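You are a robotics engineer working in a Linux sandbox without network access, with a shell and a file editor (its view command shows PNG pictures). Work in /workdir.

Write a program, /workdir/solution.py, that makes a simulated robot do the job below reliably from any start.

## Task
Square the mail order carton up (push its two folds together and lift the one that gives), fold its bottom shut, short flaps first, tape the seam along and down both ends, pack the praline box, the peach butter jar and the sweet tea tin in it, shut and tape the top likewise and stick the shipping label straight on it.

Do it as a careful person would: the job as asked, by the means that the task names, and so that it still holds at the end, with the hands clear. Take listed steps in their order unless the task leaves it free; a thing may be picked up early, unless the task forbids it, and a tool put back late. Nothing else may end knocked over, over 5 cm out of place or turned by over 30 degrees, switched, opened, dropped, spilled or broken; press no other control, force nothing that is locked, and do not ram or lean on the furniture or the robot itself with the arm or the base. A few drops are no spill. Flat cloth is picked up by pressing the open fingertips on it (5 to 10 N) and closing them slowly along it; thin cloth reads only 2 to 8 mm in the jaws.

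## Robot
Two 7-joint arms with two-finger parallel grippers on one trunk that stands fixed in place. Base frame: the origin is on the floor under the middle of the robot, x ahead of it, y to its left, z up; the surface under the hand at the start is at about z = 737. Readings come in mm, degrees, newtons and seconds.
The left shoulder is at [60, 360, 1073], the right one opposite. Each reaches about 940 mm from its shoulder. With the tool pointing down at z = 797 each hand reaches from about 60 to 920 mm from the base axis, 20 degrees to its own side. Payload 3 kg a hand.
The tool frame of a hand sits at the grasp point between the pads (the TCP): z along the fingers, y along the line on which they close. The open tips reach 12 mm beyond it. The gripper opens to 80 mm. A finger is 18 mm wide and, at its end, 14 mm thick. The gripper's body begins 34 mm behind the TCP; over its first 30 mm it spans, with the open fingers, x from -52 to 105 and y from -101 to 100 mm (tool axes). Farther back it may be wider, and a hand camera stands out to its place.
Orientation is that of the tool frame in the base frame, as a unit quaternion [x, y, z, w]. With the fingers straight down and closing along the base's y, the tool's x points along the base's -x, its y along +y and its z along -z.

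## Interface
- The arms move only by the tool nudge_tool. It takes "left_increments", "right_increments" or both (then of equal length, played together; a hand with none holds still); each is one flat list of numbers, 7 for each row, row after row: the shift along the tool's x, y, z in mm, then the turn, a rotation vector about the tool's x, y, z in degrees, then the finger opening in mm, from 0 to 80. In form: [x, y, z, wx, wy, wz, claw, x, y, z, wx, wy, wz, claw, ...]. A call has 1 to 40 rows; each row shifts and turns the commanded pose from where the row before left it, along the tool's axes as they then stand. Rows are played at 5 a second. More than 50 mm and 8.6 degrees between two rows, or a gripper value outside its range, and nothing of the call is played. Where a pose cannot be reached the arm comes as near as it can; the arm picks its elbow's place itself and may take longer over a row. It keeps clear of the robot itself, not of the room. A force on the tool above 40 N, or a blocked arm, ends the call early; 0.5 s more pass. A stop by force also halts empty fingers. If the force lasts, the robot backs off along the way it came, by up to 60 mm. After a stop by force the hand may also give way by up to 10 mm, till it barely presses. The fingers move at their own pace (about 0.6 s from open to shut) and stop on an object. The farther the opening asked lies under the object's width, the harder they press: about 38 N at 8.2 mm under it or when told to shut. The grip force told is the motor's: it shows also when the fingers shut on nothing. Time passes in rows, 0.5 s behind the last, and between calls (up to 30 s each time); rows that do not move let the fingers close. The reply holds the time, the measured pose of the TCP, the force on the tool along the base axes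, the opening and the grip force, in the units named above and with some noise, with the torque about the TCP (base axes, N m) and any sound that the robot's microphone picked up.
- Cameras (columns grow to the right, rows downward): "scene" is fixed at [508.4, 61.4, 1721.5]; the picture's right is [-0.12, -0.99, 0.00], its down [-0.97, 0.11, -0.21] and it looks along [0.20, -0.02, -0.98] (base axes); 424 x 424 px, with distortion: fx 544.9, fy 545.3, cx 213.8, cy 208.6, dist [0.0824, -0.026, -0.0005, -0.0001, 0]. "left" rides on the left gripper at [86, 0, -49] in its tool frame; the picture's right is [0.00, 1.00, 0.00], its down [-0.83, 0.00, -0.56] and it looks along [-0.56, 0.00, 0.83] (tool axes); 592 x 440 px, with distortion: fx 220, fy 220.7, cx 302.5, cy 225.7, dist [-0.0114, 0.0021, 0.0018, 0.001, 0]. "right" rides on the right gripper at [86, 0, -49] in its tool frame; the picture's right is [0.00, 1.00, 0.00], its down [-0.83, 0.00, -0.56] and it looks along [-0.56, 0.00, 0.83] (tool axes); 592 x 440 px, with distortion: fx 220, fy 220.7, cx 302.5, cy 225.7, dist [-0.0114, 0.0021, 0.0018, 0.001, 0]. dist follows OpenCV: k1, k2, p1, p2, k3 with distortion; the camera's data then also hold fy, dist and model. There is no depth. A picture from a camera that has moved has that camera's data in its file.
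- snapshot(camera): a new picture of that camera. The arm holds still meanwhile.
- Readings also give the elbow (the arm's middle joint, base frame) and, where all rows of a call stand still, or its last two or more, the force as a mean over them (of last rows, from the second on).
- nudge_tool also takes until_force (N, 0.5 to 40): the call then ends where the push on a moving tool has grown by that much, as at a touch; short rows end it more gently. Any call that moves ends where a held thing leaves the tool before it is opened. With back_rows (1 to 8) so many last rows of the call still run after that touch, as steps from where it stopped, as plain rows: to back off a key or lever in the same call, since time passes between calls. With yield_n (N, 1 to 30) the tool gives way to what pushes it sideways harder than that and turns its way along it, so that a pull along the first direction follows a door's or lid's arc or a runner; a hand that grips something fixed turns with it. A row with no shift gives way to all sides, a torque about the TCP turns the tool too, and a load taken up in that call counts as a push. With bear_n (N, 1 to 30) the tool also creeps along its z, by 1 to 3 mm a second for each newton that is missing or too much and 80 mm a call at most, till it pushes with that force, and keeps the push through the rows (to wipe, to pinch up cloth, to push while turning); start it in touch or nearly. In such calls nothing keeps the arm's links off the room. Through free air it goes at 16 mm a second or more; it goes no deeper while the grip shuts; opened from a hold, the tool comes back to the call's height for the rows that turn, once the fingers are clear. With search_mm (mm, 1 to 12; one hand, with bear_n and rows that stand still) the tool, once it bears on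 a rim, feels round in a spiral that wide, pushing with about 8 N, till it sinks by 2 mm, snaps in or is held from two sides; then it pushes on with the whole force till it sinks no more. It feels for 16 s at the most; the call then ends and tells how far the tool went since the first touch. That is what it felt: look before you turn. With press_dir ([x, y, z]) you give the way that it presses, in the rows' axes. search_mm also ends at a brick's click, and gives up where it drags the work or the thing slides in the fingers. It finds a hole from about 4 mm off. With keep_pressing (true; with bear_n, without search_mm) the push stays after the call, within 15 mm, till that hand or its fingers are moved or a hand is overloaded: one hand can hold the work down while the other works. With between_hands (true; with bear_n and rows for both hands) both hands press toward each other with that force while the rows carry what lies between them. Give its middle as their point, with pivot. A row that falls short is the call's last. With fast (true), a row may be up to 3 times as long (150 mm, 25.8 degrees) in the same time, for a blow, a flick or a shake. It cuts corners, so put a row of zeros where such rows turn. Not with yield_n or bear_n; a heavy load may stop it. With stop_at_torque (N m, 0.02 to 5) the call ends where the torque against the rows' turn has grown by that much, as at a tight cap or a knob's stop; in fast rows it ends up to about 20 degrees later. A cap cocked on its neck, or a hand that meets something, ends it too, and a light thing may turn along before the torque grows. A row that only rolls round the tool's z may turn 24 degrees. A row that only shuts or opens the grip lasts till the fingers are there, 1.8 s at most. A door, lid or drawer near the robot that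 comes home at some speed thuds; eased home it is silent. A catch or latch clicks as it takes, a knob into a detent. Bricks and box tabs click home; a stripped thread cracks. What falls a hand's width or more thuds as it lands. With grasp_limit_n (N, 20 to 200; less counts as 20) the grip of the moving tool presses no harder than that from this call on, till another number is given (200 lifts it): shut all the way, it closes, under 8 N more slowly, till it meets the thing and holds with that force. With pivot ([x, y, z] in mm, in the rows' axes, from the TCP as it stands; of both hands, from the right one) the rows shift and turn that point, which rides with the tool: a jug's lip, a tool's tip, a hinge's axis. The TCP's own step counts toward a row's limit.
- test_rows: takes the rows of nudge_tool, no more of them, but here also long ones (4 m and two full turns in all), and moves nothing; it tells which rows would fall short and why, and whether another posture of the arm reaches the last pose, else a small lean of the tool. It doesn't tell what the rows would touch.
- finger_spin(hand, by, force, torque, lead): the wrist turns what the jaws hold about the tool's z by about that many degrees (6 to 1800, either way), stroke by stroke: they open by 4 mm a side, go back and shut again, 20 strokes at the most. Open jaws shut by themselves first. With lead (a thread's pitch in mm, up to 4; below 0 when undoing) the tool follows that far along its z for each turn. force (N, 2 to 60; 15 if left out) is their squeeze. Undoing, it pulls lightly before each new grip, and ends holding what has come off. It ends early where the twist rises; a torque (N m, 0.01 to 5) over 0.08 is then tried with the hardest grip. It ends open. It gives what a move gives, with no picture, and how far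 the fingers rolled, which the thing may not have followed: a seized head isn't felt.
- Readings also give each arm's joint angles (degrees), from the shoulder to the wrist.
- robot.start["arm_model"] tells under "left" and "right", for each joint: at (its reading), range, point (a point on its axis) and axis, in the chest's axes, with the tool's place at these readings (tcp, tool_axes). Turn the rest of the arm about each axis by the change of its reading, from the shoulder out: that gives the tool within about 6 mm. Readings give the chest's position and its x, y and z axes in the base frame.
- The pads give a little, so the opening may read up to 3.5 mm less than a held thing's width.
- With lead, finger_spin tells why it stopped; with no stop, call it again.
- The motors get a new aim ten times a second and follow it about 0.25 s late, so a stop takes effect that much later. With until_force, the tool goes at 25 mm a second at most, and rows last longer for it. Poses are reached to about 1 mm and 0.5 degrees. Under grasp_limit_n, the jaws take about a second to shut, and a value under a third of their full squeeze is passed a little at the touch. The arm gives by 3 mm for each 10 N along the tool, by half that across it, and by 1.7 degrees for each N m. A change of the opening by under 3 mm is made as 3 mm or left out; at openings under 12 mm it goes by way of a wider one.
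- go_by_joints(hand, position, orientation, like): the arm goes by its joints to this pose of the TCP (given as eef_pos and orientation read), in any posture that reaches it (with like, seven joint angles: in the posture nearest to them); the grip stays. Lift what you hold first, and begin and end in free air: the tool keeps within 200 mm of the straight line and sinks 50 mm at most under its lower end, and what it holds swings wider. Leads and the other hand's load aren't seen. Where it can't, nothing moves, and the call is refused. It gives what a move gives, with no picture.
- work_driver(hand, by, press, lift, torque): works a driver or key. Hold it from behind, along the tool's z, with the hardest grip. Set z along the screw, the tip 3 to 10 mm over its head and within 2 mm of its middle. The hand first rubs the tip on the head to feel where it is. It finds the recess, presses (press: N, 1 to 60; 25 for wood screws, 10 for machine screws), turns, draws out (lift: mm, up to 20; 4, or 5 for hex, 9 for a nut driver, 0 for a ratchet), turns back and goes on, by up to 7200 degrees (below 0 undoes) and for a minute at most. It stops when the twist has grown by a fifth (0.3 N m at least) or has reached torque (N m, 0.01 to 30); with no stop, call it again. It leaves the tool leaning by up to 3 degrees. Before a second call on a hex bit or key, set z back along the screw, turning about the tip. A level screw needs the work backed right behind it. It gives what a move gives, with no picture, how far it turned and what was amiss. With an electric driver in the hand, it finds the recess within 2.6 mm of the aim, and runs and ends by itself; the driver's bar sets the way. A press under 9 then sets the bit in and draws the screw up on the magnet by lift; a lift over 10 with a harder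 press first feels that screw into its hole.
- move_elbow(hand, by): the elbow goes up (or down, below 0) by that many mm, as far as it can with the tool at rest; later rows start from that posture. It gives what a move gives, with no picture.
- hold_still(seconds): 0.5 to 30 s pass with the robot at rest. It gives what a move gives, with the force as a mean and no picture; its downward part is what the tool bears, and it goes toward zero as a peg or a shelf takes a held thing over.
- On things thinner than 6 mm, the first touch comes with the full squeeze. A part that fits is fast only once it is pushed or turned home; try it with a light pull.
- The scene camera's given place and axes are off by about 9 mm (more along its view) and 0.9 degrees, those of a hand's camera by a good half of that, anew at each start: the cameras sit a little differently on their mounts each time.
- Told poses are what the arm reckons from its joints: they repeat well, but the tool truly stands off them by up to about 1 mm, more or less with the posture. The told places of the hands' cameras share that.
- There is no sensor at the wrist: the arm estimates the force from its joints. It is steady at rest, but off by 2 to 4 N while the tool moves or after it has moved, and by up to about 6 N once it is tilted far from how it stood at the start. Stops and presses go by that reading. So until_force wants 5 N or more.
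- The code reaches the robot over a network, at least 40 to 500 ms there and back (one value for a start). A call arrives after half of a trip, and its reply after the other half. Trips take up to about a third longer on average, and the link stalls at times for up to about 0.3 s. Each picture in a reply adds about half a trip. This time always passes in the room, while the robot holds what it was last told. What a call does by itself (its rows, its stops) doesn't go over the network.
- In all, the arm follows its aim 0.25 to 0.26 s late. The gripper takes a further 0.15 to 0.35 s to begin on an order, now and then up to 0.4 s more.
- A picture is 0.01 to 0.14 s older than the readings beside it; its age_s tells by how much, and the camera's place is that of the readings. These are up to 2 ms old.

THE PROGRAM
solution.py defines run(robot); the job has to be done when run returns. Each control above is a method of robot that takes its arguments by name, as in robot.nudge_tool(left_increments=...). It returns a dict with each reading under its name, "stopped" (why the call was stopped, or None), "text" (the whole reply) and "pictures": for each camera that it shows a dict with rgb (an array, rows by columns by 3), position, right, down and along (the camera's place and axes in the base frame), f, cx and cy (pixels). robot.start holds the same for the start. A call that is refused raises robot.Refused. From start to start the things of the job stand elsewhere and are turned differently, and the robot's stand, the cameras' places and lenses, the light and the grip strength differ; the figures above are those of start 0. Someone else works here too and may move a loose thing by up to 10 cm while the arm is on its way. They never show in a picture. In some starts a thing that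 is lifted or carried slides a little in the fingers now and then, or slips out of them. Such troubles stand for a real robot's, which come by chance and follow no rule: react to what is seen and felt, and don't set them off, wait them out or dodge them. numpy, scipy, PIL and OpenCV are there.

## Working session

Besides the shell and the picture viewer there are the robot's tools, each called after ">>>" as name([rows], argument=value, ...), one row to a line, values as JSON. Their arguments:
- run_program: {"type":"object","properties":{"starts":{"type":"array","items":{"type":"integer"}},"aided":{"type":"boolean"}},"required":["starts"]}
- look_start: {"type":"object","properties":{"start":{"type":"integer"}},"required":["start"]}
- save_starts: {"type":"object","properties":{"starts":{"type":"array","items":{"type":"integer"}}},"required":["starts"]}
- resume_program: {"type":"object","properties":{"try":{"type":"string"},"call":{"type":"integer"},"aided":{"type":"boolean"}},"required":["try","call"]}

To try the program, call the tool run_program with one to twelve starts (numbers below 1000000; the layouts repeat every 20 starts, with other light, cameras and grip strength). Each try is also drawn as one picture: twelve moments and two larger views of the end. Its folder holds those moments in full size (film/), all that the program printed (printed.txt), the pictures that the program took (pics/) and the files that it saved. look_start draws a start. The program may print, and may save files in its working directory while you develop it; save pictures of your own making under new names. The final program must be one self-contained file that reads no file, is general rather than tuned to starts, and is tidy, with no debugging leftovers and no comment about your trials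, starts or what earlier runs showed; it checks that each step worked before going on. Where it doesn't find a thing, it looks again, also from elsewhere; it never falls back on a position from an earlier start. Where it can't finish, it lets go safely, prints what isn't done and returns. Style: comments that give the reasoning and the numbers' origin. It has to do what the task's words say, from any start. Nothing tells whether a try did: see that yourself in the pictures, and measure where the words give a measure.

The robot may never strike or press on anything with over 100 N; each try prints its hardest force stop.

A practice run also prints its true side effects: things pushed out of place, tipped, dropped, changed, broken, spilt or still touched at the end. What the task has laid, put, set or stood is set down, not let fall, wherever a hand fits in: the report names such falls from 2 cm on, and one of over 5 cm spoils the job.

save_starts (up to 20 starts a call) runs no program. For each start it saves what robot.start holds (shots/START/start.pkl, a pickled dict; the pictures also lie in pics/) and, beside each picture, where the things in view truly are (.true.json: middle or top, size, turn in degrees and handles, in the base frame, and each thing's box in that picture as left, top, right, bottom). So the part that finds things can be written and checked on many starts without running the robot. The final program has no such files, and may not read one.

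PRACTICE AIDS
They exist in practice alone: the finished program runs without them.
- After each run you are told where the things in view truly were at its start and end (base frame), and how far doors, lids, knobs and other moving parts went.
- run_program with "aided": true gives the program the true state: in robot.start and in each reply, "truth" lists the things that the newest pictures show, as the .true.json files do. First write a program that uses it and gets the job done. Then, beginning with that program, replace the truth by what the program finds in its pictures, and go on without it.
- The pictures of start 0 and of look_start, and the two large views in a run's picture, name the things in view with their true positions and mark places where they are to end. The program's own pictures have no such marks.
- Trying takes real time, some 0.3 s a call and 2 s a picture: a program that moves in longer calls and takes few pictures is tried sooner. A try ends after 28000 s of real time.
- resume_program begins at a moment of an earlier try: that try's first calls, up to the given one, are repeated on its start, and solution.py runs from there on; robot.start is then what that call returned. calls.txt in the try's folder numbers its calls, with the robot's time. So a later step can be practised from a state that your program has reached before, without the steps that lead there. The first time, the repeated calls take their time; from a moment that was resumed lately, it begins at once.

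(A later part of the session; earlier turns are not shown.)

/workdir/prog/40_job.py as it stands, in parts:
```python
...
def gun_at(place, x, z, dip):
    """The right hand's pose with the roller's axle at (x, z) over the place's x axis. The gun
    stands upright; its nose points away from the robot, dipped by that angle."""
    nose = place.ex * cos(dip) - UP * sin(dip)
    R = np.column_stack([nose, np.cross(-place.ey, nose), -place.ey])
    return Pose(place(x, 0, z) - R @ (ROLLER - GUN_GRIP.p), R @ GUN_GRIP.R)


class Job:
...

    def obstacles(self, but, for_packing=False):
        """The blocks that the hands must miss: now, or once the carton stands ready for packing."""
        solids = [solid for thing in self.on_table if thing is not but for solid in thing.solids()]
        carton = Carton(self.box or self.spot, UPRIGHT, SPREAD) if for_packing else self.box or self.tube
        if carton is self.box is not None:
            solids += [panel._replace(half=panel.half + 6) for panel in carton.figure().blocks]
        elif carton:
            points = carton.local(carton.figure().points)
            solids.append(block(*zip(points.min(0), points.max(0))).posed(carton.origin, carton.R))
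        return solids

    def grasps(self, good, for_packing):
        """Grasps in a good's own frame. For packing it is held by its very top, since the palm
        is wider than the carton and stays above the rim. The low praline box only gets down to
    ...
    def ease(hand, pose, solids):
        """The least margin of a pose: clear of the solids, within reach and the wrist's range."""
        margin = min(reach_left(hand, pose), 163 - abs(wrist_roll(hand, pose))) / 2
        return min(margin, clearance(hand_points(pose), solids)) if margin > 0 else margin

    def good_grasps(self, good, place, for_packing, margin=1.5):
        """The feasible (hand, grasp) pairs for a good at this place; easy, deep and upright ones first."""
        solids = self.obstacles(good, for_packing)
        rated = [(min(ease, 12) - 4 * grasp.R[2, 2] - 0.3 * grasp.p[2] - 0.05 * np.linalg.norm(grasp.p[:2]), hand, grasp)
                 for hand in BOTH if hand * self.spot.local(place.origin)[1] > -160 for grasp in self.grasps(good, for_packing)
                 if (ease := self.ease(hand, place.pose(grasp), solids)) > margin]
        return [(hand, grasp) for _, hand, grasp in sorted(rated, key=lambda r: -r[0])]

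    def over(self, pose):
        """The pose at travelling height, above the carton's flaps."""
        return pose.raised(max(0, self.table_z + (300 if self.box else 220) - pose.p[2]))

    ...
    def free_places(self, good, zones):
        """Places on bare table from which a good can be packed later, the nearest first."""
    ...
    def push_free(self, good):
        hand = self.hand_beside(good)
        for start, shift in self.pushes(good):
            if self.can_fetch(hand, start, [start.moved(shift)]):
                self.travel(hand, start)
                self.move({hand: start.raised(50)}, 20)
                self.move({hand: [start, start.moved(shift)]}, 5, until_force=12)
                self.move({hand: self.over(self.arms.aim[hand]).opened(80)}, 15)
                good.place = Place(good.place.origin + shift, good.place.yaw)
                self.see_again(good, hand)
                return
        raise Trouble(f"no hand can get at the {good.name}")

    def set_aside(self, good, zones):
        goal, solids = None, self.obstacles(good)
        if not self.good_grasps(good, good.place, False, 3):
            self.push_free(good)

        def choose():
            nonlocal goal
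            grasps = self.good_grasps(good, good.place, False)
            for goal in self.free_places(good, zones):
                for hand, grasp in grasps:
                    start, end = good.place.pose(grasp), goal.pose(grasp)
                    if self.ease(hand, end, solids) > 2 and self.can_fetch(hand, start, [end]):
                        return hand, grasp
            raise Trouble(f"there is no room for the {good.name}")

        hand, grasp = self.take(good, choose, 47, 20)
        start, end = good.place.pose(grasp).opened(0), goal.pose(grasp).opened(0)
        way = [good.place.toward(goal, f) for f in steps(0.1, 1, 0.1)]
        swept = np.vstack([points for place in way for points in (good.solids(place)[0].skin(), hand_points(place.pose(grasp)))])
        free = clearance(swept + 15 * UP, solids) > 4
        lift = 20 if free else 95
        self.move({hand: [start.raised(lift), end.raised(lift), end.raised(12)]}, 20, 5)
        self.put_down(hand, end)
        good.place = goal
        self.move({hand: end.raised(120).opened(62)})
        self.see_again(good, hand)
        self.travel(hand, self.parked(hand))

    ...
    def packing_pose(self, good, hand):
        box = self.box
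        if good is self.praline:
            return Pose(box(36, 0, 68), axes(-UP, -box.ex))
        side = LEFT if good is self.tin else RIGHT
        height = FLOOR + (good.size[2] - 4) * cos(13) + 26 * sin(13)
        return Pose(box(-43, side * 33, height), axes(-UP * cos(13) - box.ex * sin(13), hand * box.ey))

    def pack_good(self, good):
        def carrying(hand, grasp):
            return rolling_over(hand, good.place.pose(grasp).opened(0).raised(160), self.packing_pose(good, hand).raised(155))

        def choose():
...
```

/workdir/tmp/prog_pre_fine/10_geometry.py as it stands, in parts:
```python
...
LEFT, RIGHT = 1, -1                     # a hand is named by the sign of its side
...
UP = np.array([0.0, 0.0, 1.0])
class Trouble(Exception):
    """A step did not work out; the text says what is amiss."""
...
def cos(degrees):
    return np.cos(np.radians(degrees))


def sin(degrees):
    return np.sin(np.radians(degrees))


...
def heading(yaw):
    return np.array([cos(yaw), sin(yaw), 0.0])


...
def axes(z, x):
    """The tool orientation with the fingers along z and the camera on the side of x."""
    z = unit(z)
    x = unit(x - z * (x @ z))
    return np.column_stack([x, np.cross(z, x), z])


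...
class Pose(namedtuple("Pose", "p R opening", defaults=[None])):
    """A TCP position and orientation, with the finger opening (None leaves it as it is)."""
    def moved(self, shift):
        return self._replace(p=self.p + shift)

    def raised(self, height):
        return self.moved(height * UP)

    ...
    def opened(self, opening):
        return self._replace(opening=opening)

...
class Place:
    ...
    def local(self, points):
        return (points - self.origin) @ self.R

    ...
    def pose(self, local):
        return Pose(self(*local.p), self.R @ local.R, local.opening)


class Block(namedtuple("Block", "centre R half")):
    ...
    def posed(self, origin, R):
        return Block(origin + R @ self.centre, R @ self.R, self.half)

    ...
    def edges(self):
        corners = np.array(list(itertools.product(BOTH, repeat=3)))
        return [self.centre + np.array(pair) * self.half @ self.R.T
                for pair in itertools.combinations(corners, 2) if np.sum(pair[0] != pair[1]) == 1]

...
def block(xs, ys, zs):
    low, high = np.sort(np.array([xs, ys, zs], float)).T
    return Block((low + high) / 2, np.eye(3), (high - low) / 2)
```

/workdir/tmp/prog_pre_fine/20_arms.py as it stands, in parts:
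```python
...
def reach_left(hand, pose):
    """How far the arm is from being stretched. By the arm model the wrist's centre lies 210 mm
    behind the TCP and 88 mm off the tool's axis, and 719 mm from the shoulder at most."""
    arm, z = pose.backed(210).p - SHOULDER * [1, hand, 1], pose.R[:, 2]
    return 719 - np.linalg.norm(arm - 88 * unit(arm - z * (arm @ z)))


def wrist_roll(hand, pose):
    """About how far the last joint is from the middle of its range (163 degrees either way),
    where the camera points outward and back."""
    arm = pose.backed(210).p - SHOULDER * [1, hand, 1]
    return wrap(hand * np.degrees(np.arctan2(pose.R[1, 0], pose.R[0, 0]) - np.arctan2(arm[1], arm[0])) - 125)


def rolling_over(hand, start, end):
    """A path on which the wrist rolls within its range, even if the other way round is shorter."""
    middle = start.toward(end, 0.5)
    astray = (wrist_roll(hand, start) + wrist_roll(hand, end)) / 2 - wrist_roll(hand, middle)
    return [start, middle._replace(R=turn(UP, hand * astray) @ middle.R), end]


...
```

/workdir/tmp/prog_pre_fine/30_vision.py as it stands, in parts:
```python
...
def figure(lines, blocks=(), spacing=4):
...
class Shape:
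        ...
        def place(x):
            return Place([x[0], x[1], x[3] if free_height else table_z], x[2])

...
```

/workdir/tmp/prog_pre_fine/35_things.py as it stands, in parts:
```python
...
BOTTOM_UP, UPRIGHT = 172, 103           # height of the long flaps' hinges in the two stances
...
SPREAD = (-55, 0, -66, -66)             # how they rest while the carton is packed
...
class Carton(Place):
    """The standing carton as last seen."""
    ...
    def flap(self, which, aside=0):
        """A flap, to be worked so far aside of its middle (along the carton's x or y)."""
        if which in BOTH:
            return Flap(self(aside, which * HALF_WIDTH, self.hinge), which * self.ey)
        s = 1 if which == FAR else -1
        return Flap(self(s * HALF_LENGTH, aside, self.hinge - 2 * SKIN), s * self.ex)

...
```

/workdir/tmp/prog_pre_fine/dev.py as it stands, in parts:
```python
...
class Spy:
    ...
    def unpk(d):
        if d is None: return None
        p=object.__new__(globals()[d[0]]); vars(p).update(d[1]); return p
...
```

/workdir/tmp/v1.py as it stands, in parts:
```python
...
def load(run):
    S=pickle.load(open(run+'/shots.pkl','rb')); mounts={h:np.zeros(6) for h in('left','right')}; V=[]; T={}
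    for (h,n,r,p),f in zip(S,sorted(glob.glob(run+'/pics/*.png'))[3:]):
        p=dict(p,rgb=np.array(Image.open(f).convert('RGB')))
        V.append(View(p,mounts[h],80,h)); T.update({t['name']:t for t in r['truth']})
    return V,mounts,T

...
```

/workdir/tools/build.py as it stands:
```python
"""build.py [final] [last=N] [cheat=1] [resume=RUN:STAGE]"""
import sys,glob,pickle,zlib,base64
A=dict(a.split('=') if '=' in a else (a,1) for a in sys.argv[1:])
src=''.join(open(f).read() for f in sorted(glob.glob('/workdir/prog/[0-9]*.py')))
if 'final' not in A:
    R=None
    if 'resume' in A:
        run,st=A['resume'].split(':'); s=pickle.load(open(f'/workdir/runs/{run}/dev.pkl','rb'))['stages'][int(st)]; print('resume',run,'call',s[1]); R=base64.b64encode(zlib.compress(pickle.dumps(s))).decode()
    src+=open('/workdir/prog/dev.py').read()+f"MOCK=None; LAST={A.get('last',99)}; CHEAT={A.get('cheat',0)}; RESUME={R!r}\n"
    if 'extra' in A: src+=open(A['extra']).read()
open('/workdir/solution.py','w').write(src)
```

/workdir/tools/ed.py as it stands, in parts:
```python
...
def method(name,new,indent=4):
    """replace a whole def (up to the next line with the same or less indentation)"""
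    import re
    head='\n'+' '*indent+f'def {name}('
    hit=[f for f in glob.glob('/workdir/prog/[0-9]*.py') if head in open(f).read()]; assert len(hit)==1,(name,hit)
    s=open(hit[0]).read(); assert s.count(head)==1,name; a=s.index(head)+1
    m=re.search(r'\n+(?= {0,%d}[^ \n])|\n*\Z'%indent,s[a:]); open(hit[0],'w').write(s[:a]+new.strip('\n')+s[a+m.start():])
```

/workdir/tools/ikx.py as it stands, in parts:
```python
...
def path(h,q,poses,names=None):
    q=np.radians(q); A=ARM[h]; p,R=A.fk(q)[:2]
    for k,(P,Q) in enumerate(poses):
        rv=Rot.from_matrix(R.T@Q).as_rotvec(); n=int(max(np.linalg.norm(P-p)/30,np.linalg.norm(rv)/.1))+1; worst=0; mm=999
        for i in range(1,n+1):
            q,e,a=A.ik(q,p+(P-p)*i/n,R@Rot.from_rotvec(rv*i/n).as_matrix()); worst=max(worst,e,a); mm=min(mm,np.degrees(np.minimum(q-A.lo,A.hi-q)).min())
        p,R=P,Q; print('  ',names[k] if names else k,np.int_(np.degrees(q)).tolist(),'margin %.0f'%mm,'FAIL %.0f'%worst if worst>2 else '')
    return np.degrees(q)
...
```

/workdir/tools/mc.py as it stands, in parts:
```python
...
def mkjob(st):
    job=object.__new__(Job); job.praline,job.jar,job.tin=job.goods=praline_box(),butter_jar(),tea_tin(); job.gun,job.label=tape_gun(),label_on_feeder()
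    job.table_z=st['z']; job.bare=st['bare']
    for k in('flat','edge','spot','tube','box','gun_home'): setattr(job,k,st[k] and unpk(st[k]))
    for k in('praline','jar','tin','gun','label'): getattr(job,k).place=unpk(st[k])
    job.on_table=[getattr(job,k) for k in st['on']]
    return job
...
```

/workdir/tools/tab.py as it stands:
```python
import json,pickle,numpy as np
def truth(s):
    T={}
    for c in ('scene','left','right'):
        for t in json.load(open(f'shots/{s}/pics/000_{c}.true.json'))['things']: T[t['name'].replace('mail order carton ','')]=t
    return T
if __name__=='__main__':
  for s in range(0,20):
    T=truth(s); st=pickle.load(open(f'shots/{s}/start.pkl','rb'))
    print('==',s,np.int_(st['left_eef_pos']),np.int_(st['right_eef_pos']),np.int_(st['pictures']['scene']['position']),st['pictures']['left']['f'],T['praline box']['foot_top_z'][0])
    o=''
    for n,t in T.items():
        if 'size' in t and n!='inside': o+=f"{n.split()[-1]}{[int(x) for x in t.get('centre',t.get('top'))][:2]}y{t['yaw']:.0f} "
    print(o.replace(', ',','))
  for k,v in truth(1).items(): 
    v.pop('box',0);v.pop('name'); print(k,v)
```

```bash
cd /workdir && export OMP_NUM_THREADS=1 && python - <<'E'
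import sys; sys.path.insert(0,'tools'); from ed import *
method('obstacles','''
    def obstacles(self, but, for_packing=False):
        """The blocks that the hands must miss: now, or once the carton stands ready for packing.
        Hands come from above, so the carton's blocks reach down to the table."""
        solids = [solid for thing in self.on_table if thing is not but for solid in thing.solids()]
        carton = Carton(self.box or self.spot, UPRIGHT, SPREAD) if for_packing else self.box or self.tube
        if carton:
            outline = carton.figure()
            parts = [b._replace(half=b.half + 5).edges() for b in outline.blocks] if carton is self.box else [outline.points]
            for points in (carton.local(np.vstack(part)) for part in parts):
                solids.append(block(*zip(points.min(0) * [1, 1, 0], points.max(0))).posed(carton.origin, carton.R))
        return solids
''')
E
time python tools/mc.py 8
```

```text
[((12, 0, 'alone'), 4), ((12, 0, 'aside'), 55), ((12, 0, 'none'), 25), ((12, 0, 'pack'), 116), ((12, 0, 'push'), 8), ((12, 2, 'aside'), 18), ((12, 2, 'none'), 3), ((12, 2, 'pack'), 187)]
12 0 100 [-52, 230] -1 | 12 0 100 [8, 243] -1 | 12 0 100 [4, 203] -1 | 12 0 100 [-49, 223] -1 | 12 0 100 [-52, 216] -1 | 12 0 100 [-16, 206] -1 | 12 0 100 [-48, 199] -1 | 12 0 100 [-4, 191] -1 | 12 2 102 [208, 431] 27 | 12 0 110 [92, 244] 72 | 12 0 110 [124, 240] 72 | 12 0 115 [22, 206] 5 | 12 0 115 [-45, 204] 5 | 12 0 115 [-62, 187] 5 | 12 0 118 [102, 244] 86 | 12 0 118 [88, 244] 86 | 12 0 120 [-53, 246] -2 | 12 0 120 [-54, 212] -2 | 12 0 120 [-36, 217] -2 | 12 0 120 [-6, 208] -2 | 12 0 120 [-8, 236] -2 | 12 0 120 [-57, 236] -2 | 12 0 124 [22, 211] -12 | 12 0 124 [0, 201] -12 | 12 0 124 [-22, 222] -12 | 12 0 124 [62, 223] -12 | 12 2 126 [4, 195]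 32 | 12 2 129 [-35, 179] 11 | 
real	3m36.596s
user	6m38.763s
sys	0m0.174s
```

```bash
cd /workdir && export OMP_NUM_THREADS=1 && cp tmp/prog_pre_fine/*.py prog/ && python tools/build.py && (time MG=3 python tools/mock2.py 2>&1 | tail -24 | cut -c1-200)
```

```text
L0 spot [663, -20] t812  | HIT turn_over:1719 left shipping label -1
L1 spot [655, -48] t809  | 
L2 spot [666, -6] t815  | 
L3 spot [678, -4] t792  | 
L4 spot [627, -19] t814  | 
L5 spot [633, 11] t807  | 
L6 spot [623, -63] t814  | 
L7 spot [635, 37] t770  | 
L8 spot [632, -35] t792  | 
L9 spot [613, -46] t811  | HIT turn_over:1719 left shipping label -0
L10 spot [634, -64] t833  | 
L11 spot [658, -15] t812  | 
L12 spot [661, -41] t812  | 
L13 spot [668, 25] t797  | 
L14 spot [648, -51] t812  | 
L15 spot [707, -24] t806  | HIT turn_over:1719 left shipping label -0
L16 spot [695, -78] t446 == FAILED RuntimeError() ['attempt:1893', 'g:2028'] | 
L17 spot [626, -58] t796  | 
L18 spot [631, -34] t10 == FAILED RuntimeError() ['attempt:1893', 'g:2028'] | 
L19 spot [658, -30] t783  | 
real	1m21.860s
user	2m34.476s
sys	0m1.179s
```

```bash
cd /workdir && export OMP_NUM_THREADS=1 && sed -n 2024,2029p solution.py | cut -c1-200; MG=3 python tools/mock2.py 16 2>&1 | tail -8 | cut -c1-300;  MG=3 python tools/mock2.py 18 2>&1 | tail -8 | cut -c1-300; grep -n "def \|FAILED" tools/mock2.py | cut -c1-220
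```

```text
            try: f(job)
            except (Trouble,robot.Refused) as e:
                log('== TROUBLE',repr(e)[:120],tb(e))
                if 100+stage not in stages: save(100+stage)
                if MOCK: raise RuntimeError
                raise
L16 spot [695, -78] t446 == FAILED RuntimeError() ['attempt:1893', 'g:2028'] | 
L18 spot [631, -34] t10 == FAILED RuntimeError() ['attempt:1893', 'g:2028'] | 
9:def one(n):
13:    def where(): return next((f'{x.name}:{x.lineno}' for x in traceback.extract_stack()[::-1] if hasattr(G['Job'],x.name)),'')
14:    def note(k,v):
18:        def nudge_tool(s,**k):
40:        def test_rows(s,**k):
47:    def hook(G,job):
57:        def find(s,*a,**k):
63:        def cf(s,*a):
71:            def tint(s,c): return None
72:            def sample(s,m,p): return 1.0*(p[...,1]<c.origin[1]+430)*(p[...,1]>c.origin[1]-650)
76:        def g(s,h,*a):
80:        def f(s,good,*a):
```

```bash
cd /workdir && export OMP_NUM_THREADS=1 && sed -n 47,100p tools/mock2.py | cut -c1-260
```

```text
    def hook(G,job):
        J.append(job); Place=G['Place']; z=T['praline box']['foot_top_z'][0]
        P=lambda k,d=0:Place([*T[k]['centre'][:2],z],T[k]['yaw']+d)
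        if n%20==0: T['mail order carton']=dict(centre=[734,2],yaw=-108)
        c=P('mail order carton',90); e=EDGE.get(n%20,(c.origin[0]-155,c.origin[1],0))
        known={job.praline.shape:P('praline box'),job.tin.shape:P('sweet tea tin'),job.jar.shape:P('peach butter jar'),job.label.shape:P('shipping label',90),G['FLAT_CARTON']:c.shifted(0,-70),G['TABLE_EDGE']:Place([e[0],e[1],z],e[2]),
               job.gun.shape:P('red tape gun') if 'red tape gun' in T else Place([*GUN[n%20][:2],z],GUN[n%20][2])}
        if n>=20:
            rg=np.random.default_rng(n); A=Place([600,0,z],0); B=A.shifted(rg.uniform(-15,10),rg.uniform(-50,50),rg.uniform(-3,3))
            known={k:Place(B(*A.local(v.origin)),v.yaw+B.yaw) for k,v in known.items()}
        def find(s,*a,**k):
            for t in job.on_table:
                if t.shape is s and t.place is not None: return t.place,1
            return known[s],1
        G['Shape'].find=find; G['roller_offset']=lambda *a:(np.zeros(2),1); G['Shape'].lies_at=lambda *a:True; G['calibrate']=lambda *a:job.arms.mounts
        G['Carton'].fitted=G['Tube'].fitted=lambda s,*a:(s,1)
        def cf(s,*a):
            ys=[s.local(t[1])[1] for t in TR['left'] if 'make_way' in t[0] and t[1][2]<z+80]
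            if ys and min(ys)<80: out.append(f'push {85-min(ys):.0f}'); s=G['Carton'](s.shifted(0,min(ys)-85),s.hinge,s.angles.values())
            return s,1
        G['Carton'].fitted=cf
        G['Tube'].fitted=lambda s,*a:(G['Tube'](s,89) if s.angle>80 else s,1)
        class V:
            index=0
            def tint(s,c): return None
            def sample(s,m,p): return 1.0*(p[...,1]<c.origin[1]+430)*(p[...,1]>c.origin[1]-650)
        G['Arms'].picture=lambda s,h:V()
        lag=G['Arms'].lag; G['Arms'].lag=lambda s,h:np.array([0,7.*h,0]) if 'turn_over' in where() else lag(s,h); G['Carton'].contains=lambda s,p:'pack_good' in where(); G['Arms'].press=lambda s,h,p,d:s.move({h:p})
        grip=G['Arms'].grip
        def g(s,h,*a):
            grip(s,h,*a); s.held[h]=0; return True
        G['Arms'].grip=g
        sa=G['Job'].set_aside
        def f(s,good,*a):
            p=good.place; sa(s,good,*a); out.append(f'aside {good.name[-3:]} {np.int_(good.place.origin-p.origin)[:2].tolist()} {good.place.yaw-p.yaw:.0f}')
        G['Job'].set_aside=f
        if os.path.exists('/workdir/tools/mockextra.py'): exec(open('/workdir/tools/mockextra.py').read(),dict(G=G,job=job,np=np))
    G['MOCK']=hook; m=M(st); G['run'](m); job=J[0]
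    pickle.dump(TR,open('trace.pkl','wb')); end=[l for l in open('log.txt') if l.startswith('==')][-1].strip()
    out=[o for o in out if 'aside' not in o or os.environ.get('ASIDE')]; out=list({o.split(':')[0]:o for o in out[::-1]}.values())[::-1][:6]; return f"L{n} spot {np.int_(job.spot.origin[:2]).tolist() if job.spot else ''} t{m.t:.0f} {end.replace('== DONE','')} 
if __name__=='__main__':
    from multiprocessing import Pool
    for o in Pool(2).imap(one,[int(a) for a in sys.argv[1:]] or range(20)): print(o,flush=True)
```

```bash
cd /workdir && sed -n 9,12p tools/mock2.py | cut -c1-200; for f in $(find /tmp /workdir/tmp -name log.txt -mmin -30 2>/dev/null); do grep -H TROUBLE $f | cut -c1-260; done
```

```text
def one(n):
    os.chdir('/workdir'); st=pickle.load(open(f'shots/{n%20}/start.pkl','rb')); T=truth(n%20); out=[]; seen=set()
    src=open('solution.py').read(); os.makedirs(f'tmp/m{n}',exist_ok=True); os.chdir(f'tmp/m{n}'); G={}; exec(compile(src,'/workdir/solution.py','exec'),G)
    import traceback
/workdir/tmp/m18/log.txt:== TROUBLE Trouble('no hand can get at the sweet tea tin') ['make_room:1173', 'clear_spot:1202', 'f:81', 'set_aside:1264', 'push_free:1259']
/workdir/tmp/m16/log.txt:== TROUBLE Trouble('the praline box is out of reach') ['pack:1758', 'pack_good:1742', 'take:1125', 'choose:1740']
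```

```bash
cd /workdir && export OMP_NUM_THREADS=1 && grep -n "styles = " tmp/prog_062/40_job.py; tail -5 tmp/m16/log.txt | cut -c1-200; sed -n 40,46p tools/mock2.py | cut -c1-240; ls -d runs/*_start{16,36,56,76,96,116,18,38,58,78,98,118} 2>/dev/null | tr '\n' ' '; cat > tmp/g18.py <<'E'
import sys; sys.path.insert(0,'/workdir/tools')
from mc import *
for name in ('061_start98','062_start118'):
    S=pickle.load(open(f'/workdir/runs/{name}/dev.pkl','rb'))['stages']
    job=mkjob(S[1][2]); job.spot=unpk(S[12][2]['spot']); good=job.tin; solids=job.obstacles(good); height=good.size[2]
    for d in (8,0):
      print(name,d,[(p,round(max(job.ease(LEFT,good.place.pose(Pose((height-d)*UP,axes(-UP*cos(p)+heading(y)*sin(p),heading(y)),62)),solids) for y in range(0,360,90)),1)) for p in range(-50,51,5)])
E
python tmp/g18.py | sed 's/np.float64//g'
```

```text
162:            styles = [(-25, 0, 25)] + ([] if for_packing else [(x, d, p) for x in (0, -20, 20, -35, 35) for d in (8, -5) for p in (0, 20, -20)])
164:            styles = [(0, 4, 0)] if for_packing else [(0, d, p) for d in (8, 0) for p in (0, 14, -14, 28, -28, 42, -42)]
#235 see_box:1014 ho t446 l[0,0,0]F[0,0,0]w80 r[0,0,0]F[0,0,0]w80  
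== STAGE 12 pack call 235
#236 can_fetch:1119 short
== TROUBLE Trouble('the praline box is out of reach') ['pack:1758', 'pack_good:1742', 'take:1125', 'choose:1740']
== FAILED RuntimeError() ['attempt:1893', 'g:2028']
        def test_rows(s,**k):
            (key,rows),=k.items(); h=key.split('_')[0]; p,R=s.cmd[h]; q=s.q[h]
            for r in np.reshape(rows,(-1,7)):
                for f in np.linspace(0,1,8)[1:]: q,e,a=ARM[h].ik(q,p+R@r[:3]*f,R@Rot.from_rotvec(np.radians(r[3:6])*f).as_matrix())
                p=p+R@r[:3]; R=R@Rot.from_rotvec(np.radians(r[3:6])).as_matrix()
                if e>2 or a>1: return {h+' hand would fall short':1,'text':'short'}
            return {}
runs/052_start18 runs/057_start78 runs/059_start96 runs/060_start96 runs/061_start96 runs/061_start98 runs/062_start118 Traceback (most recent call last):
  File "/workdir/tmp/g18.py", line 5, in <module>
    job=mkjob(S[1][2]); job.spot=unpk(S[12][2]['spot']); good=job.tin; solids=job.obstacles(good); height=good.size[2]
                                      ~^^^^
KeyError: 12
```

```bash
cd /workdir && export OMP_NUM_THREADS=1 && sed -i "s/unpk(S\[12\]\[2\]\['spot'\])/unpk(S[2][2]['spot'])/" tmp/g18.py && python tmp/g18.py | sed 's/np.float64//g'; cat > tmp/g16.py <<'E'
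import sys; sys.path.insert(0,'/workdir/tools')
from mc import *
for d in sorted(glob.glob('/workdir/runs/0[56]*_start*')):
    name=d.split('/')[-1]
    if int(name[:3])<57: continue
    try: S=pickle.load(open(f'{d}/dev.pkl','rb'))['stages']; job=mkjob(S[12][2])
    except Exception as e: continue
    good=job.praline; o=[]
    for h,g in job.good_grasps(good,good.place,True):
        p=good.place.pose(g); o.append((h,round(reach_left(h,p)),round(reach_left(h,job.over(p))),round(wrist_roll(h,p))))
    if len(o)<2: print(name,np.int_(good.place.origin[:2]),round(good.place.yaw),o)
E
python tmp/g16.py
```

```text
061_start98 8 [(-50, (-2.4)), (-45, (-3.1)), (-40, (-4.3)), (-35, (-5.8)), (-30, (-7.8)), (-25, (-10.1)), (-20, (-0.8)), (-15, (-6.6)), (-10, (-13.0)), (-5, (-20.0)), (0, (-27.4)), (5, (-20.0)), (10, (-13.0)), (15, (-6.6)), (20, (-0.8)), (25, (1.4)), (30, (-0.0)), (35, (-1.3)), (40, (-3.8)), (45, (-3.1)), (50, (-2.4))]
061_start98 0 [(-50, (-1.6)), (-45, (-2.4)), (-40, (-3.6)), (-35, (-5.2)), (-30, (-7.2)), (-25, (-8.7)), (-20, (-0.3)), (-15, (-6.1)), (-10, (-12.6)), (-5, (-19.6)), (0, (-27.1)), (5, (-19.6)), (10, (-12.6)), (15, (-6.1)), (20, (-0.3)), (25, (2.7)), (30, (2.4)), (35, (1.5)), (40, (0.0)), (45, (-2.4)), (50, (-1.6))]
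062_start118 8 [(-50, (-3.1)), (-45, (-3.8)), (-40, (-4.9)), (-35, (-6.4)), (-30, (-8.4)), (-25, (-10.7)), (-20, (-1.5)), (-15, (-7.2)), (-10, (-13.6)), (-5, (-20.5)), (0, (-27.9)), (5, (-20.5)), (10, (-13.6)), (15, (-7.2)), (20, (-1.5)), (25, (1.4)), (30, (-0.0)), (35, (-1.3)), (40, (-3.8)), (45, (-3.8)), (50, (-3.1))]
062_start118 0 [(-50, (-2.3)), (-45, (-3.1)), (-40, (-4.2)), (-35, (-5.8)), (-30, (-7.8)), (-25, (-8.7)), (-20, (-0.9)), (-15, (-6.7)), (-10, (-13.1)), (-5, (-20.1)), (0, (-27.6)), (5, (-20.1)), (10, (-13.1)), (15, (-6.7)), (20, (-0.9)), (25, (2.7)), (30, (2.4)), (35, (1.5)), (40, (-0.0)), (45, (-3.1)), (50, (-2.3))]
059_start83 [739 337] 88 [(1, 111, 97, 136)]
059_start84 [611 279] 173 [(1, 333, 330, -124)]
059_start89 [662 254] 130 [(1, 98, 75, 20)]
059_start94 [703 275] 147 [(1, 47, 22, 33)]
059_start97 [693 196] 56 [(1, 101, 82, 117)]
060_start83 [739 337] 88 [(1, 111, 97, 136)]
060_start89 [662 253] 129 [(1, 98, 76, 20)]
060_start92 [710 291] -1 [(1, 237, 241, -119)]
060_start96 [687 180] 158 [(1, 242, 238, -132)]
060_start97 [693 196] 56 [(1, 102, 82, 117)]
061_start101 [730 293] 119 [(1, 58, 36, 7)]
061_start87 [665 416] 90 [(1, 172, 150, 129)]
061_start89 [662 254] 129 [(1, 98, 76, 20)]
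061_start92 [711 292] -1 [(1, 235, 240, -119)]
061_start96 [698 283] 189 [(1, 248, 243, -105)]
062_start100 [662 263] 175 [(1, 277, 285, -120)]
062_start105 [669 344] 155 [(1, 85, 57, 35)]
062_start106 [736 228] 67 [(1, 78, 64, 124)]
062_start110 [767 241] 66 [(1, 49, 30, 122)]
062_start111 [760 291] 65 [(1, 53, 35, 118)]
062_start115 [720 247] 178 [(1, 221, 224, -116)]
062_start118 [667 236] 81 [(1, 173, 161, 137)]
062_start119 [635 290] 66 [(1, 180, 155, 118)]
065_start113 [735 399] 138 [(1, 40, 21, 16)]
065_start120 [663 280] 174 [(1, 280, 285, -123)]
065_start121 [729 287] 119 [(1, 56, 39, 7)]
065_start123 [734 335] 89 [(1, 117, 102, 136)]
065_start124 [612 276] 173 [(1, 331, 329, -124)]
065_start125 [667 341] 155 [(1, 85, 63, 35)]
065_start126 [721 233] 66 [(1, 95, 75, 123)]
065_start127 [665 416] 90 [(1, 171, 152, 129)]
065_start129 [707 285] 129 [(1, 63, 42, 17)]
```

```bash
cd /workdir && export OMP_NUM_THREADS=1 && sed "s/if e>2 or a>1: return/if os.environ.get('V') and 'can_fetch' in where(): print(np.int_(p),np.int_(np.degrees(q) if abs(q).max()<7 else q),round(e,1),round(a,1),round(G['wrist_roll'](1,G['Pose'](p,R))))\n                if e>2 or a>1: return/" tools/mock2.py > tools/mock3.py && ASIDE=1 V=1 MG=3 python tools/mock3.py 16 | tail -12 | cut -c1-200
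```

```text
L16 spot [695, -78] t446 == FAILED RuntimeError() ['attempt:1893', 'g:2028'] | aside tin [62,171] 0; aside jar [95,-16] 0
```

```bash
cd /workdir && export OMP_NUM_THREADS=1 && sed -i "s/round(G\['wrist_roll'\](1,G\['Pose'\](p,R))))/round(G['wrist_roll'](1,G['Pose'](p,R))),flush=True)/" tools/mock3.py && ASIDE=1 V=1 MG=3 python tools/mock3.py 16 | tail -8 | cut -c1-200
```

```text
[ 692  164 1039] [  10   12    7  115    0   29 -182] 0.0 0.0 -128
[692 164 780] [  11   41    3  114  -11    0 -174] 0.0 0.0 -128
[692 164 940] [   1   21   15  118  -11   17 -174] 0.0 0.0 -128
[702 103 945] [  25   29   -1   98  -17   46 -114] 0.0 0.0 -69
[712  41 951] [ 31  50  -5  57  -3  85 -72] 0.0 0.0 -18
[722 -20 956] [ 33  59  -7  41   5  87 -24] 0.0 0.0 32
[731 -82 962] [33 70  0 27  0 87 27] 50.6 5.6 82
L16 spot [695, -78] t446 == FAILED RuntimeError() ['attempt:1893', 'g:2028'] | aside tin [62,171] 0; aside jar [95,-16] 0
```

```bash
cd /workdir && export OMP_NUM_THREADS=1 && rm tools/mock3.py; cat > tmp/g16.py <<'E'
import sys; sys.path.insert(0,'/workdir/tools')
from mc import *
O={}
for d in sorted(glob.glob('/workdir/runs/0[56]*_start*')):
    name=d.split('/')[-1]
    try: S=pickle.load(open(f'{d}/dev.pkl','rb'))['stages']; job=mkjob(S[12][2])
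    except Exception as e: continue
    p=job.packing_pose(job.praline,LEFT).raised(155)
    O.setdefault(int(name.split('start')[1])%20,[]).append(f"{np.int_(job.spot.origin[:2]).tolist()},{job.spot.yaw:.0f} L{reach_left(LEFT,p):.0f} R{reach_left(RIGHT,gun_at(job.box,130,200,86)):.0f}")
for k in sorted(O): print(k,' | '.join(O[k][-3:]))
E
python tmp/g16.py; grep -n "^EDGE" tools/*.py | cut -c1-400
```

```text
0 [663, -22],-4 L69 R72 | [663, -20],-4 L58 R47
1 [655, -48],-4 L64 R85 | [655, -51],-3 L50 R67
2 [666, -4],-3 L74 R56 | [616, -4],-3 L110 R101
3 [678, -3],-6 L53 R42 | [678, -4],-6 L66 R62 | [679, -6],-5 L52 R38
4 [627, -19],5 L96 R55 | [628, -22],5 L92 R56
5 [632, 14],1 L100 R64 | [632, 11],1 L102 R78
6 [623, -62],-5 L64 R95 | [623, -59],-5 L70 R101
7 [635, 32],-2 L106 R49 | [635, 35],-3 L121 R89
8 [632, -35],-4 L85 R88 | [632, -33],-4 L90 R105
9 [613, -47],1 L98 R99 | [613, -46],1 L98 R97 | [613, -45],1 L102 R117
10 [634, -61],-6 L66 R104 | [634, -65],-6 L63 R118
11 [658, -14],-6 L68 R70
12 [661, -41],4 L61 R37 | [661, -41],4 L54 R25
13 [669, 28],-4 L74 R50
14 [648, -51],-5 L63 R88
15 [707, -24],-2 L29 R12 | [706, -23],-7 L22 R32
16 [696, -77],-6 L23 R74 | [695, -78],-6 L10 R62
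17 [626, -59],-5 L69 R103 | [625, -63],-5 L67 R99
18 [632, -34],-5 L88 R109
19 [659, -29],2 L73 R63
tools/mock2.py:6:EDGE={0:(557.8,-22,-4.1),1:(544.7,-145,-3.5),2:(575.4,230,-3.4),3:(577.4,-55,3.2),4:(524.7,-52,4.9),5:(529.8,-97,1),6:(519.7,-54,-5.4),7:(537.2,-27,6.9),8:(532.2,46,-3.7),9:(507.3,16,1.2)}
```

```bash
cd /workdir && export OMP_NUM_THREADS=1 && python - <<'E'
import sys; sys.path.insert(0,'tools'); from ed import *
sub('''            return Pose(box(36, 0, 68), axes(-UP, -box.ex))
''','''            # Near the end of the arm's reach the wrist leans back, which gains 4 mm a degree.
            lean = np.clip((20 - reach_left(hand, Pose(box(36, 0, 68), axes(-UP, -box.ex)))) / 4, 0, 8)
            return Pose(box(36 - lean, 0, 68 + lean), axes(-UP * cos(lean) + box.ex * sin(lean), -box.ex))
''')
sub('''        if not self.good_grasps(good, good.place, False, 3):
            self.push_free(good)''','''        if not self.good_grasps(good, good.place, False):
            self.push_free(good)''')
sub('''            grasps = self.good_grasps(good, good.place, False)
''','''            grasps = self.good_grasps(good, good.place, False) or self.good_grasps(good, good.place, False, -2)
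''')
sub('''                return
        raise Trouble(f"no hand can get at the {good.name}")
''','''                return
''')
sub('''            for goal in self.free_places(good, zones):
                for hand''','''            for goal in self.free_places(good, zones) if grasps else ():
                for hand''')
sub('there is no room for the {good.name}','the {good.name} cannot be got out of the way')
E
python tools/build.py && MG=3 python tools/mock2.py 15 16 18 $(seq 20 39) | cut -c1-200
```

```text
L15 spot [707, -24] t793  | HIT turn_over:1718 left shipping label -0
L16 spot [695, -78] t813  | 
L18 spot [631, -34] t821  | 
L20 spot [654, -26] t812  | HIT turn_over:1718 left shipping label -1
L21 spot [660, -46] t808  | 
L22 spot [662, -19] t794  | 
L23 spot [680, -3] t792  | 
L24 spot [620, -24] t815  | 
L25 spot [622, -33] t809  | 
L26 spot [620, -71] t814  | 
L27 spot [638, 17] t772  | 
L28 spot [639, -16] t789  | 
L29 spot [600, -45] t811  | lim lay_tape:1668 r q4; HIT turn_over:1718 left shipping label -0
L30 spot [622, -67] t814  | 
L31 spot [668, -32] t807  | 
L32 spot [650, -40] t810  | 
L33 spot [663, 35] t796  | 
L34 spot [629, -35] t811  | 
L35 spot [701, -24] t793  | HIT turn_over:1718 left shipping label -0
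L36 spot [688, -79] t471 == FAILED RuntimeError() ['attempt:1894', 'g:2029'] | 
L37 spot [623, -58] t795  | 
L38 spot [629, -59] t823  | 
L39 spot [654, -28] t783  | 
```

```bash
cd /workdir && tail -5 tmp/m36/log.txt | cut -c1-200; export OMP_NUM_THREADS=1 && sed "s/if e>2 or a>1: return/if 'can_fetch' in where(): print(h,np.int_(p),np.int_(np.degrees(q) if abs(q).max()<7 else q),round(e,1),round(a,1),flush=True)\n                if e>2 or a>1: return/" tools/mock2.py > tmp/mock3.py && cp tmp/mock3.py tools/ && ASIDE=1 MG=3 python tools/mock3.py 36 | tail -16 | cut -c1-200
```

```text
#252 see_box:1014 ho t471 l[0,0,0]F[0,0,0]w80 r[0,0,0]F[0,0,0]w80  
== STAGE 12 pack call 252
#253 can_fetch:1119 short
== TROUBLE Trouble('the praline box is out of reach') ['pack:1759', 'pack_good:1743', 'take:1125', 'choose:1741']
== FAILED RuntimeError() ['attempt:1894', 'g:2029']
right [ 684 -423  959] [  -7   20    1  107    0   51 -119] 0.0 0.0
right [ 684 -423  796] [  -7   37    1  108   -1   34 -119] 0.0 0.0
right [ 780 -431  796] [  -6   51    1   81   -1   47 -119] 0.0 0.0
left [ 606  157 1069] [  9   3   9 115   6  56 -59] 0.0 0.0
left [ 638  158 1014] [   9    9   10  117   -4   42 -116] 0.0 0.0
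left [669 160 959] [   2   17   15  121  -10   22 -172] 0.0 0.0
left [669 160 771] [  11   40    3  116  -23    3 -160] 0.0 0.0
left [822 250 771] [  -7   58   17   83  -23   21 -177] 0.0 0.0
left [ 650   64 1042] [ 28  18  -4  99   8  57 -54] 0.0 0.0
left [ 739  156 1040] [  17   23    0   93   -1   50 -120] 0.0 0.0
left [ 827  249 1039] [  -1   32   11   85   -2   40 -188] 0.0 0.0
left [827 249 780] [  -2   56   11   84  -13   17 -183] 0.0 0.0
left [827 249 940] [  -9   40   20   89  -15   30 -181] 0.0 0.0
left [801 166 946] [  15   43    2   74  -16   56 -121] 0.0 0.0
left [774  83 952] [ 23  79  -6  27   0 110 -76] 176.6 22.6
L36 spot [688, -79] t471 == FAILED RuntimeError() ['attempt:1894', 'g:2029'] | aside tin [26,180] 0; aside jar [96,-7] 0; aside box [152,90] 0
```

```bash
cd /workdir && export OMP_NUM_THREADS=1 && rm tools/mock3.py && python - <<'E'
import sys; sys.path.insert(0,'tools'); from ed import *
sub('''            return rolling_over(hand, good.place.pose(grasp).opened(0).raised(160), self.packing_pose(good, hand).raised(155))
''','''            """The way comes in from the side: that is within reach, and off the upright far flap."""
            start, middle, end = rolling_over(hand, good.place.pose(grasp).opened(0).raised(160), self.packing_pose(good, hand).raised(155))
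            return [start, middle.moved(-max(0, self.box.local(middle.p)[0]) * self.box.ex), end]
''')
E
python tools/build.py && MG=3 python tools/mock2.py $(seq 0 59) | grep -v '| $' | grep -v '| HIT turn_over:[0-9]* left shipping label -[01]$' | cut -c1-200
```

```text
L29 spot [600, -45] t811  | lim lay_tape:1668 r q4; HIT turn_over:1718 left shipping label -0
L56 spot [703, -111] t840  | SHORT open_carton:1322 left 36mm 4d q[41,85,-10,27,0,88,-34]; HIT turn_over:1718 left shipping label -0; SHORT peel_label:1804 left 6mm 0d q[21,82,24,34,-89,56,7]; lim pee
```

>>> run_program(starts=[127,131,132,133,134,135,136,137,138,139,140,141], aided=true)

```text
start 127: the program ran to its end; ended at 981 s after 483 calls; force stops 0; side effects: none; picture: runs/066_start127/film.png
truly, at the start (base frame, mm): mail order carton middle [677.0, 137.0, 744.0], turned -83.0 degrees; praline box middle [666.0, 416.0, 762.0], turned 90.0 degrees; mail order carton inside top [633.0, 132.0, 815.0], turned -83.0 degrees; peach butter jar middle [632.0, -191.0, 775.0], turned -73.0 degrees; sweet tea tin middle [574.0, 354.0, 775.0], turned 162.0 degrees; shipping label middle [762.0, 354.0, 817.0], turned -83.0 degrees; mail order carton back bottom flap middle [609.0, -12.0, 752.0], turned to 0.0 degrees (shut 90.0, open 0.0); mail order carton right bottom flap middle [616.0, -42.0, 746.0], turned to -0.0 degrees (shut 90.0, open 0.0); mail order carton back wall middle [694.0, -2.0, 752.0], turned to 178.0 degrees (shut 90.0, open 0.0); mail order carton front bottom flap middle [592.0, 127.0, 744.0], turned to 0.0 degrees (shut 90.0, open 0.0); mail order carton right wall middle [698.0, -32.0, 746.0], turned to 2.0 degrees (shut 90.0, open 0.0); mail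 order carton left bottom flap middle [592.0, 157.0, 750.0], turned to 0.0 degrees (shut 90.0, open 0.0); mail order carton left wall middle [674.0, 167.0, 750.0], turned to 2.0 degrees (shut 90.0, open 0.0); mail order carton back top flap middle [780.0, 9.0, 752.0], turned to 0.0 degrees (shut 90.0, open 0.0); mail order carton right top flap middle [780.0, -22.0, 746.0], turned to -0.0 degrees (shut 90.0, open 0.0); label feeder middle [793.0, 358.0, 779.0], turned -83.0 degrees
truly, at the end (base frame, mm): mail order carton middle [627.0, -42.0, 794.0], turned 177.0 degrees; shipping label middle [628.0, -3.0, 847.0], turned -93.0 degrees; mail order carton front top flap middle [628.0, -6.0, 845.0], turned to 90.3 degrees (shut 90.0, open 0.0); mail order carton back top flap middle [632.0, 66.0, 845.0], turned to 90.3 degrees (shut 90.0, open 0.0); mail order carton right top flap middle [564.0, 34.0, 841.0], turned to 89.9 degrees (shut 90.0, open 0.0); mail order carton back wall middle [634.0, 102.0, 794.0], turned to 90.2 degrees (shut 90.0, open 0.0); mail order carton left top flap middle [696.0, 27.0, 841.0], turned to 89.9 degrees (shut 90.0, open 0.0); mail order carton right wall middle [528.0, 36.0, 794.0], turned to 89.8 degrees (shut 90.0, open 0.0); mail order carton left wall middle [732.0, 25.0, 794.0], turned to 89.8 degrees (shut 90.0, open 0.0); red tape gun middle [777.0, -238.0, 771.0], turned 17.0 degrees; label feeder middle [793.0, 358.0, 779.0], turned -83.0 degrees
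truly, parts that move: mail order carton back bottom flap turns from 90 (shut) to 0 (open) degrees: 0 at the start, -1.9 to 90.3 on the way, 90 at the end; mail order carton right bottom flap turns from 90 (shut) to 0 (open) degrees: -0 at the start, -0 to 99.3 on the way, 89.7 at the end; mail order carton back wall turns from 90 (shut) to 0 (open) degrees: 178 at the start, 45 to 178 on the way, 90.2 at the end; mail order carton front bottom flap turns from 90 (shut) to 0 (open) degrees: 0 at the start, -1.2 to 90.3 on the way, 90 at the end; mail order carton right wall turns from 90 (shut) to 0 (open) degrees: 2 at the start, 2 to 135 on the way, 89.8 at the end; mail order carton left bottom flap turns from 90 (shut) to 0 (open) degrees: 0 at the start, 0 to 100 on the way, 89.7 at the end; mail order carton left wall turns from 90 (shut) to 0 (open) degrees: 2 at the start, 2 to 135 on the way, 89.8 at the end; mail order carton back top flap turns from 90 (shut) to 0 (open) degrees: 0 at the start, -114.9 to 90.5 on the way, 90.3 at the end

start 131: the program ran to its end; ended at 1016 s after 538 calls; force stops 0; side effects: none; picture: runs/066_start131/film.png
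truly, at the start (base frame, mm): mail order carton middle [681.0, 27.0, 743.0], turned -93.0 degrees; praline box middle [756.0, 266.0, 761.0], turned 66.0 degrees; mail order carton inside top [636.0, 30.0, 815.0], turned -93.0 degrees; peach butter jar middle [665.0, -250.0, 774.0], turned -52.0 degrees; sweet tea tin middle [643.0, 231.0, 775.0], turned 11.0 degrees; shipping label middle [870.0, 201.0, 816.0], turned -121.0 degrees; mail order carton back wall middle [673.0, -112.0, 752.0], turned to 178.0 degrees (shut 90.0, open 0.0); mail order carton back top flap middle [759.0, -117.0, 752.0], turned to 0.0 degrees (shut 90.0, open 0.0); mail order carton back bottom flap middle [586.0, -107.0, 752.0], turned to 0.0 degrees (shut 90.0, open 0.0); red tape gun middle [760.0, -377.0, 770.0], turned 7.0 degrees; mail order carton front top flap middle [767.0, 22.0, 743.0], turned to 0.0 degrees (shut 90.0, open 0.0); mail order carton front bottom flap middle [595.0, 32.0, 743.0], turned to 0.0 degrees (shut 90.0, open 0.0); mail order carton left wall middle [683.0, 57.0, 749.0], turned to 2.0 degrees (shut 90.0, open 0.0); mail order carton left top flap middle [765.0, 52.0, 749.0], turned to 0.0 degrees (shut 90.0, open 0.0); mail order carton left bottom flap middle [600.0, 62.0, 749.0], turned to 0.0 degrees (shut 90.0, open 0.0)
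truly, at the end (base frame, mm): mail order carton middle [653.0, -73.0, 794.0], turned 173.0 degrees; shipping label middle [655.0, -34.0, 846.0], turned -97.0 degrees; mail order carton front top flap middle [658.0, -38.0, 844.0], turned to 90.3 degrees (shut 90.0, open 0.0); mail order carton back top flap middle [667.0, 34.0, 844.0], turned to 90.3 degrees (shut 90.0, open 0.0); mail order carton right top flap middle [597.0, 6.0, 840.0], turned to 89.9 degrees (shut 90.0, open 0.0); mail order carton left top flap middle [728.0, -10.0, 840.0], turned to 89.9 degrees (shut 90.0, open 0.0); mail order carton back wall middle [671.0, 69.0, 794.0], turned to 90.2 degrees (shut 90.0, open 0.0); mail order carton right wall middle [561.0, 11.0, 794.0], turned to 89.8 degrees (shut 90.0, open 0.0); mail order carton left wall middle [763.0, -15.0, 794.0], turned to 89.8 degrees (shut 90.0, open 0.0); label feeder middle [897.0, 185.0, 779.0], turned -121.0 degrees; red tape gun middle [763.0, -377.0, 770.0], turned 7.0 degrees
truly, parts that move: mail order carton back wall turns from 90 (shut) to 0 (open) degrees: 178 at the start, 45 to 178 on the way, 90.2 at the end; mail order carton back top flap turns from 90 (shut) to 0 (open) degrees: 0 at the start, -114 to 90.4 on the way, 90.3 at the end; mail order carton back bottom flap turns from 90 (shut) to 0 (open) degrees: 0 at the start, -1.6 to 90.3 on the way, 90 at the end; mail order carton front top flap turns from 90 (shut) to 0 (open) degrees: 0 at the start, -116.6 to 90.3 on the way, 90.3 at the end; mail order carton front bottom flap turns from 90 (shut) to 0 (open) degrees: 0 at the start, -0.8 to 90.3 on the way, 90 at the end; mail order carton left wall turns from 90 (shut) to 0 (open) degrees: 2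 at the start, 2 to 135 on the way, 89.8 at the end; mail order carton left top flap turns from 90 (shut) to 0 (open) degrees: 0 at the start, -9.1 to 99.7 on the way, 89.9 at the end; mail order carton left bottom flap turns from 90 (shut) to 0 (open) degrees: 0 at the start, 0 to 100.4 on the way, 89.7 at the end

start 132: the program ran to its end; ended at 1063 s after 538 calls; force stops 0; side effects: none; picture: runs/066_start132/film.png
truly, at the start (base frame, mm): mail order carton middle [716.0, -35.0, 748.0], turned -86.0 degrees; praline box middle [690.0, 268.0, 766.0], turned 178.0 degrees; mail order carton inside top [671.0, -38.0, 820.0], turned -86.0 degrees; peach butter jar middle [651.0, -360.0, 779.0], turned -76.0 degrees; sweet tea tin middle [652.0, 171.0, 780.0], turned -172.0 degrees; shipping label middle [812.0, 176.0, 821.0], turned -86.0 degrees; mail order carton back bottom flap middle [638.0, -180.0, 757.0], turned to 0.0 degrees (shut 90.0, open 0.0); mail order carton back wall middle [724.0, -175.0, 757.0], turned to 178.0 degrees (shut 90.0, open 0.0); mail order carton front bottom flap middle [629.0, -41.0, 748.0], turned to 0.0 degrees (shut 90.0, open 0.0); mail order carton left bottom flap middle [631.0, -10.0, 754.0], turned to 0.0 degrees (shut 90.0, open 0.0); mail order carton left wall middle [714.0, -5.0, 754.0], turned to 2.0 degrees (shut 90.0, open 0.0); mail order carton back top flap middle [811.0, -169.0, 757.0], turned to 0.0 degrees (shut 90.0, open 0.0); mail order carton front top flap middle [802.0, -30.0, 748.0], turned to 0.0 degrees (shut 90.0, open 0.0); red tape gun middle [794.0, -417.0, 775.0], turned 14.0 degrees; mail order carton left top flap middle [796.0, 0.0, 754.0], turned to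 0.0 degrees (shut 90.0, open 0.0)
truly, at the end (base frame, mm): mail order carton middle [675.0, -110.0, 799.0], turned -173.0 degrees; shipping label middle [665.0, -72.0, 851.0], turned -84.0 degrees; mail order carton back top flap middle [662.0, -3.0, 849.0], turned to 90.3 degrees (shut 90.0, open 0.0); mail order carton front top flap middle [671.0, -74.0, 849.0], turned to 90.3 degrees (shut 90.0, open 0.0); mail order carton right top flap middle [600.0, -46.0, 845.0], turned to 89.9 degrees (shut 90.0, open 0.0); mail order carton back wall middle [657.0, 33.0, 799.0], turned to 90.3 degrees (shut 90.0, open 0.0); mail order carton left top flap middle [732.0, -31.0, 845.0], turned to 89.9 degrees (shut 90.0, open 0.0); mail order carton right wall middle [565.0, -50.0, 799.0], turned to 89.7 degrees (shut 90.0, open 0.0); mail order carton left wall middle [767.0, -27.0, 799.0], turned to 89.7 degrees (shut 90.0, open 0.0); label feeder middle [843.0, 178.0, 784.0], turned -86.0 degrees; red tape gun middle [795.0, -414.0, 775.0], turned 13.0 degrees
truly, parts that move: mail order carton back bottom flap turns from 90 (shut) to 0 (open) degrees: 0 at the start, -1.5 to 90.3 on the way, 90 at the end; mail order carton back wall turns from 90 (shut) to 0 (open) degrees: 178 at the start, 45 to 178 on the way, 90.3 at the end; mail order carton front bottom flap turns from 90 (shut) to 0 (open) degrees: 0 at the start, -1 to 90.3 on the way, 90 at the end; mail order carton left bottom flap turns from 90 (shut) to 0 (open) degrees: 0 at the start, 0 to 101.2 on the way, 89.7 at the end; mail order carton left wall turns from 90 (shut) to 0 (open) degrees: 2 at the start, 2 to 135 on the way, 89.7 at the end; mail order carton back top flap turns from 90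 (shut) to 0 (open) degrees: 0 at the start, -114.4 to 90.5 on the way, 90.3 at the end; mail order carton front top flap turns from 90 (shut) to 0 (open) degrees: 0 at the start, -114 to 90.3 on the way, 90.3 at the end; mail order carton left top flap turns from 90 (shut) to 0 (open) degrees: 0 at the start, -10.1 to 99.7 on the way, 89.9 at the end

start 133: the program ran to its end; ended at 1026 s after 501 calls; force stops 0; side effects: none; picture: runs/066_start133/film.png
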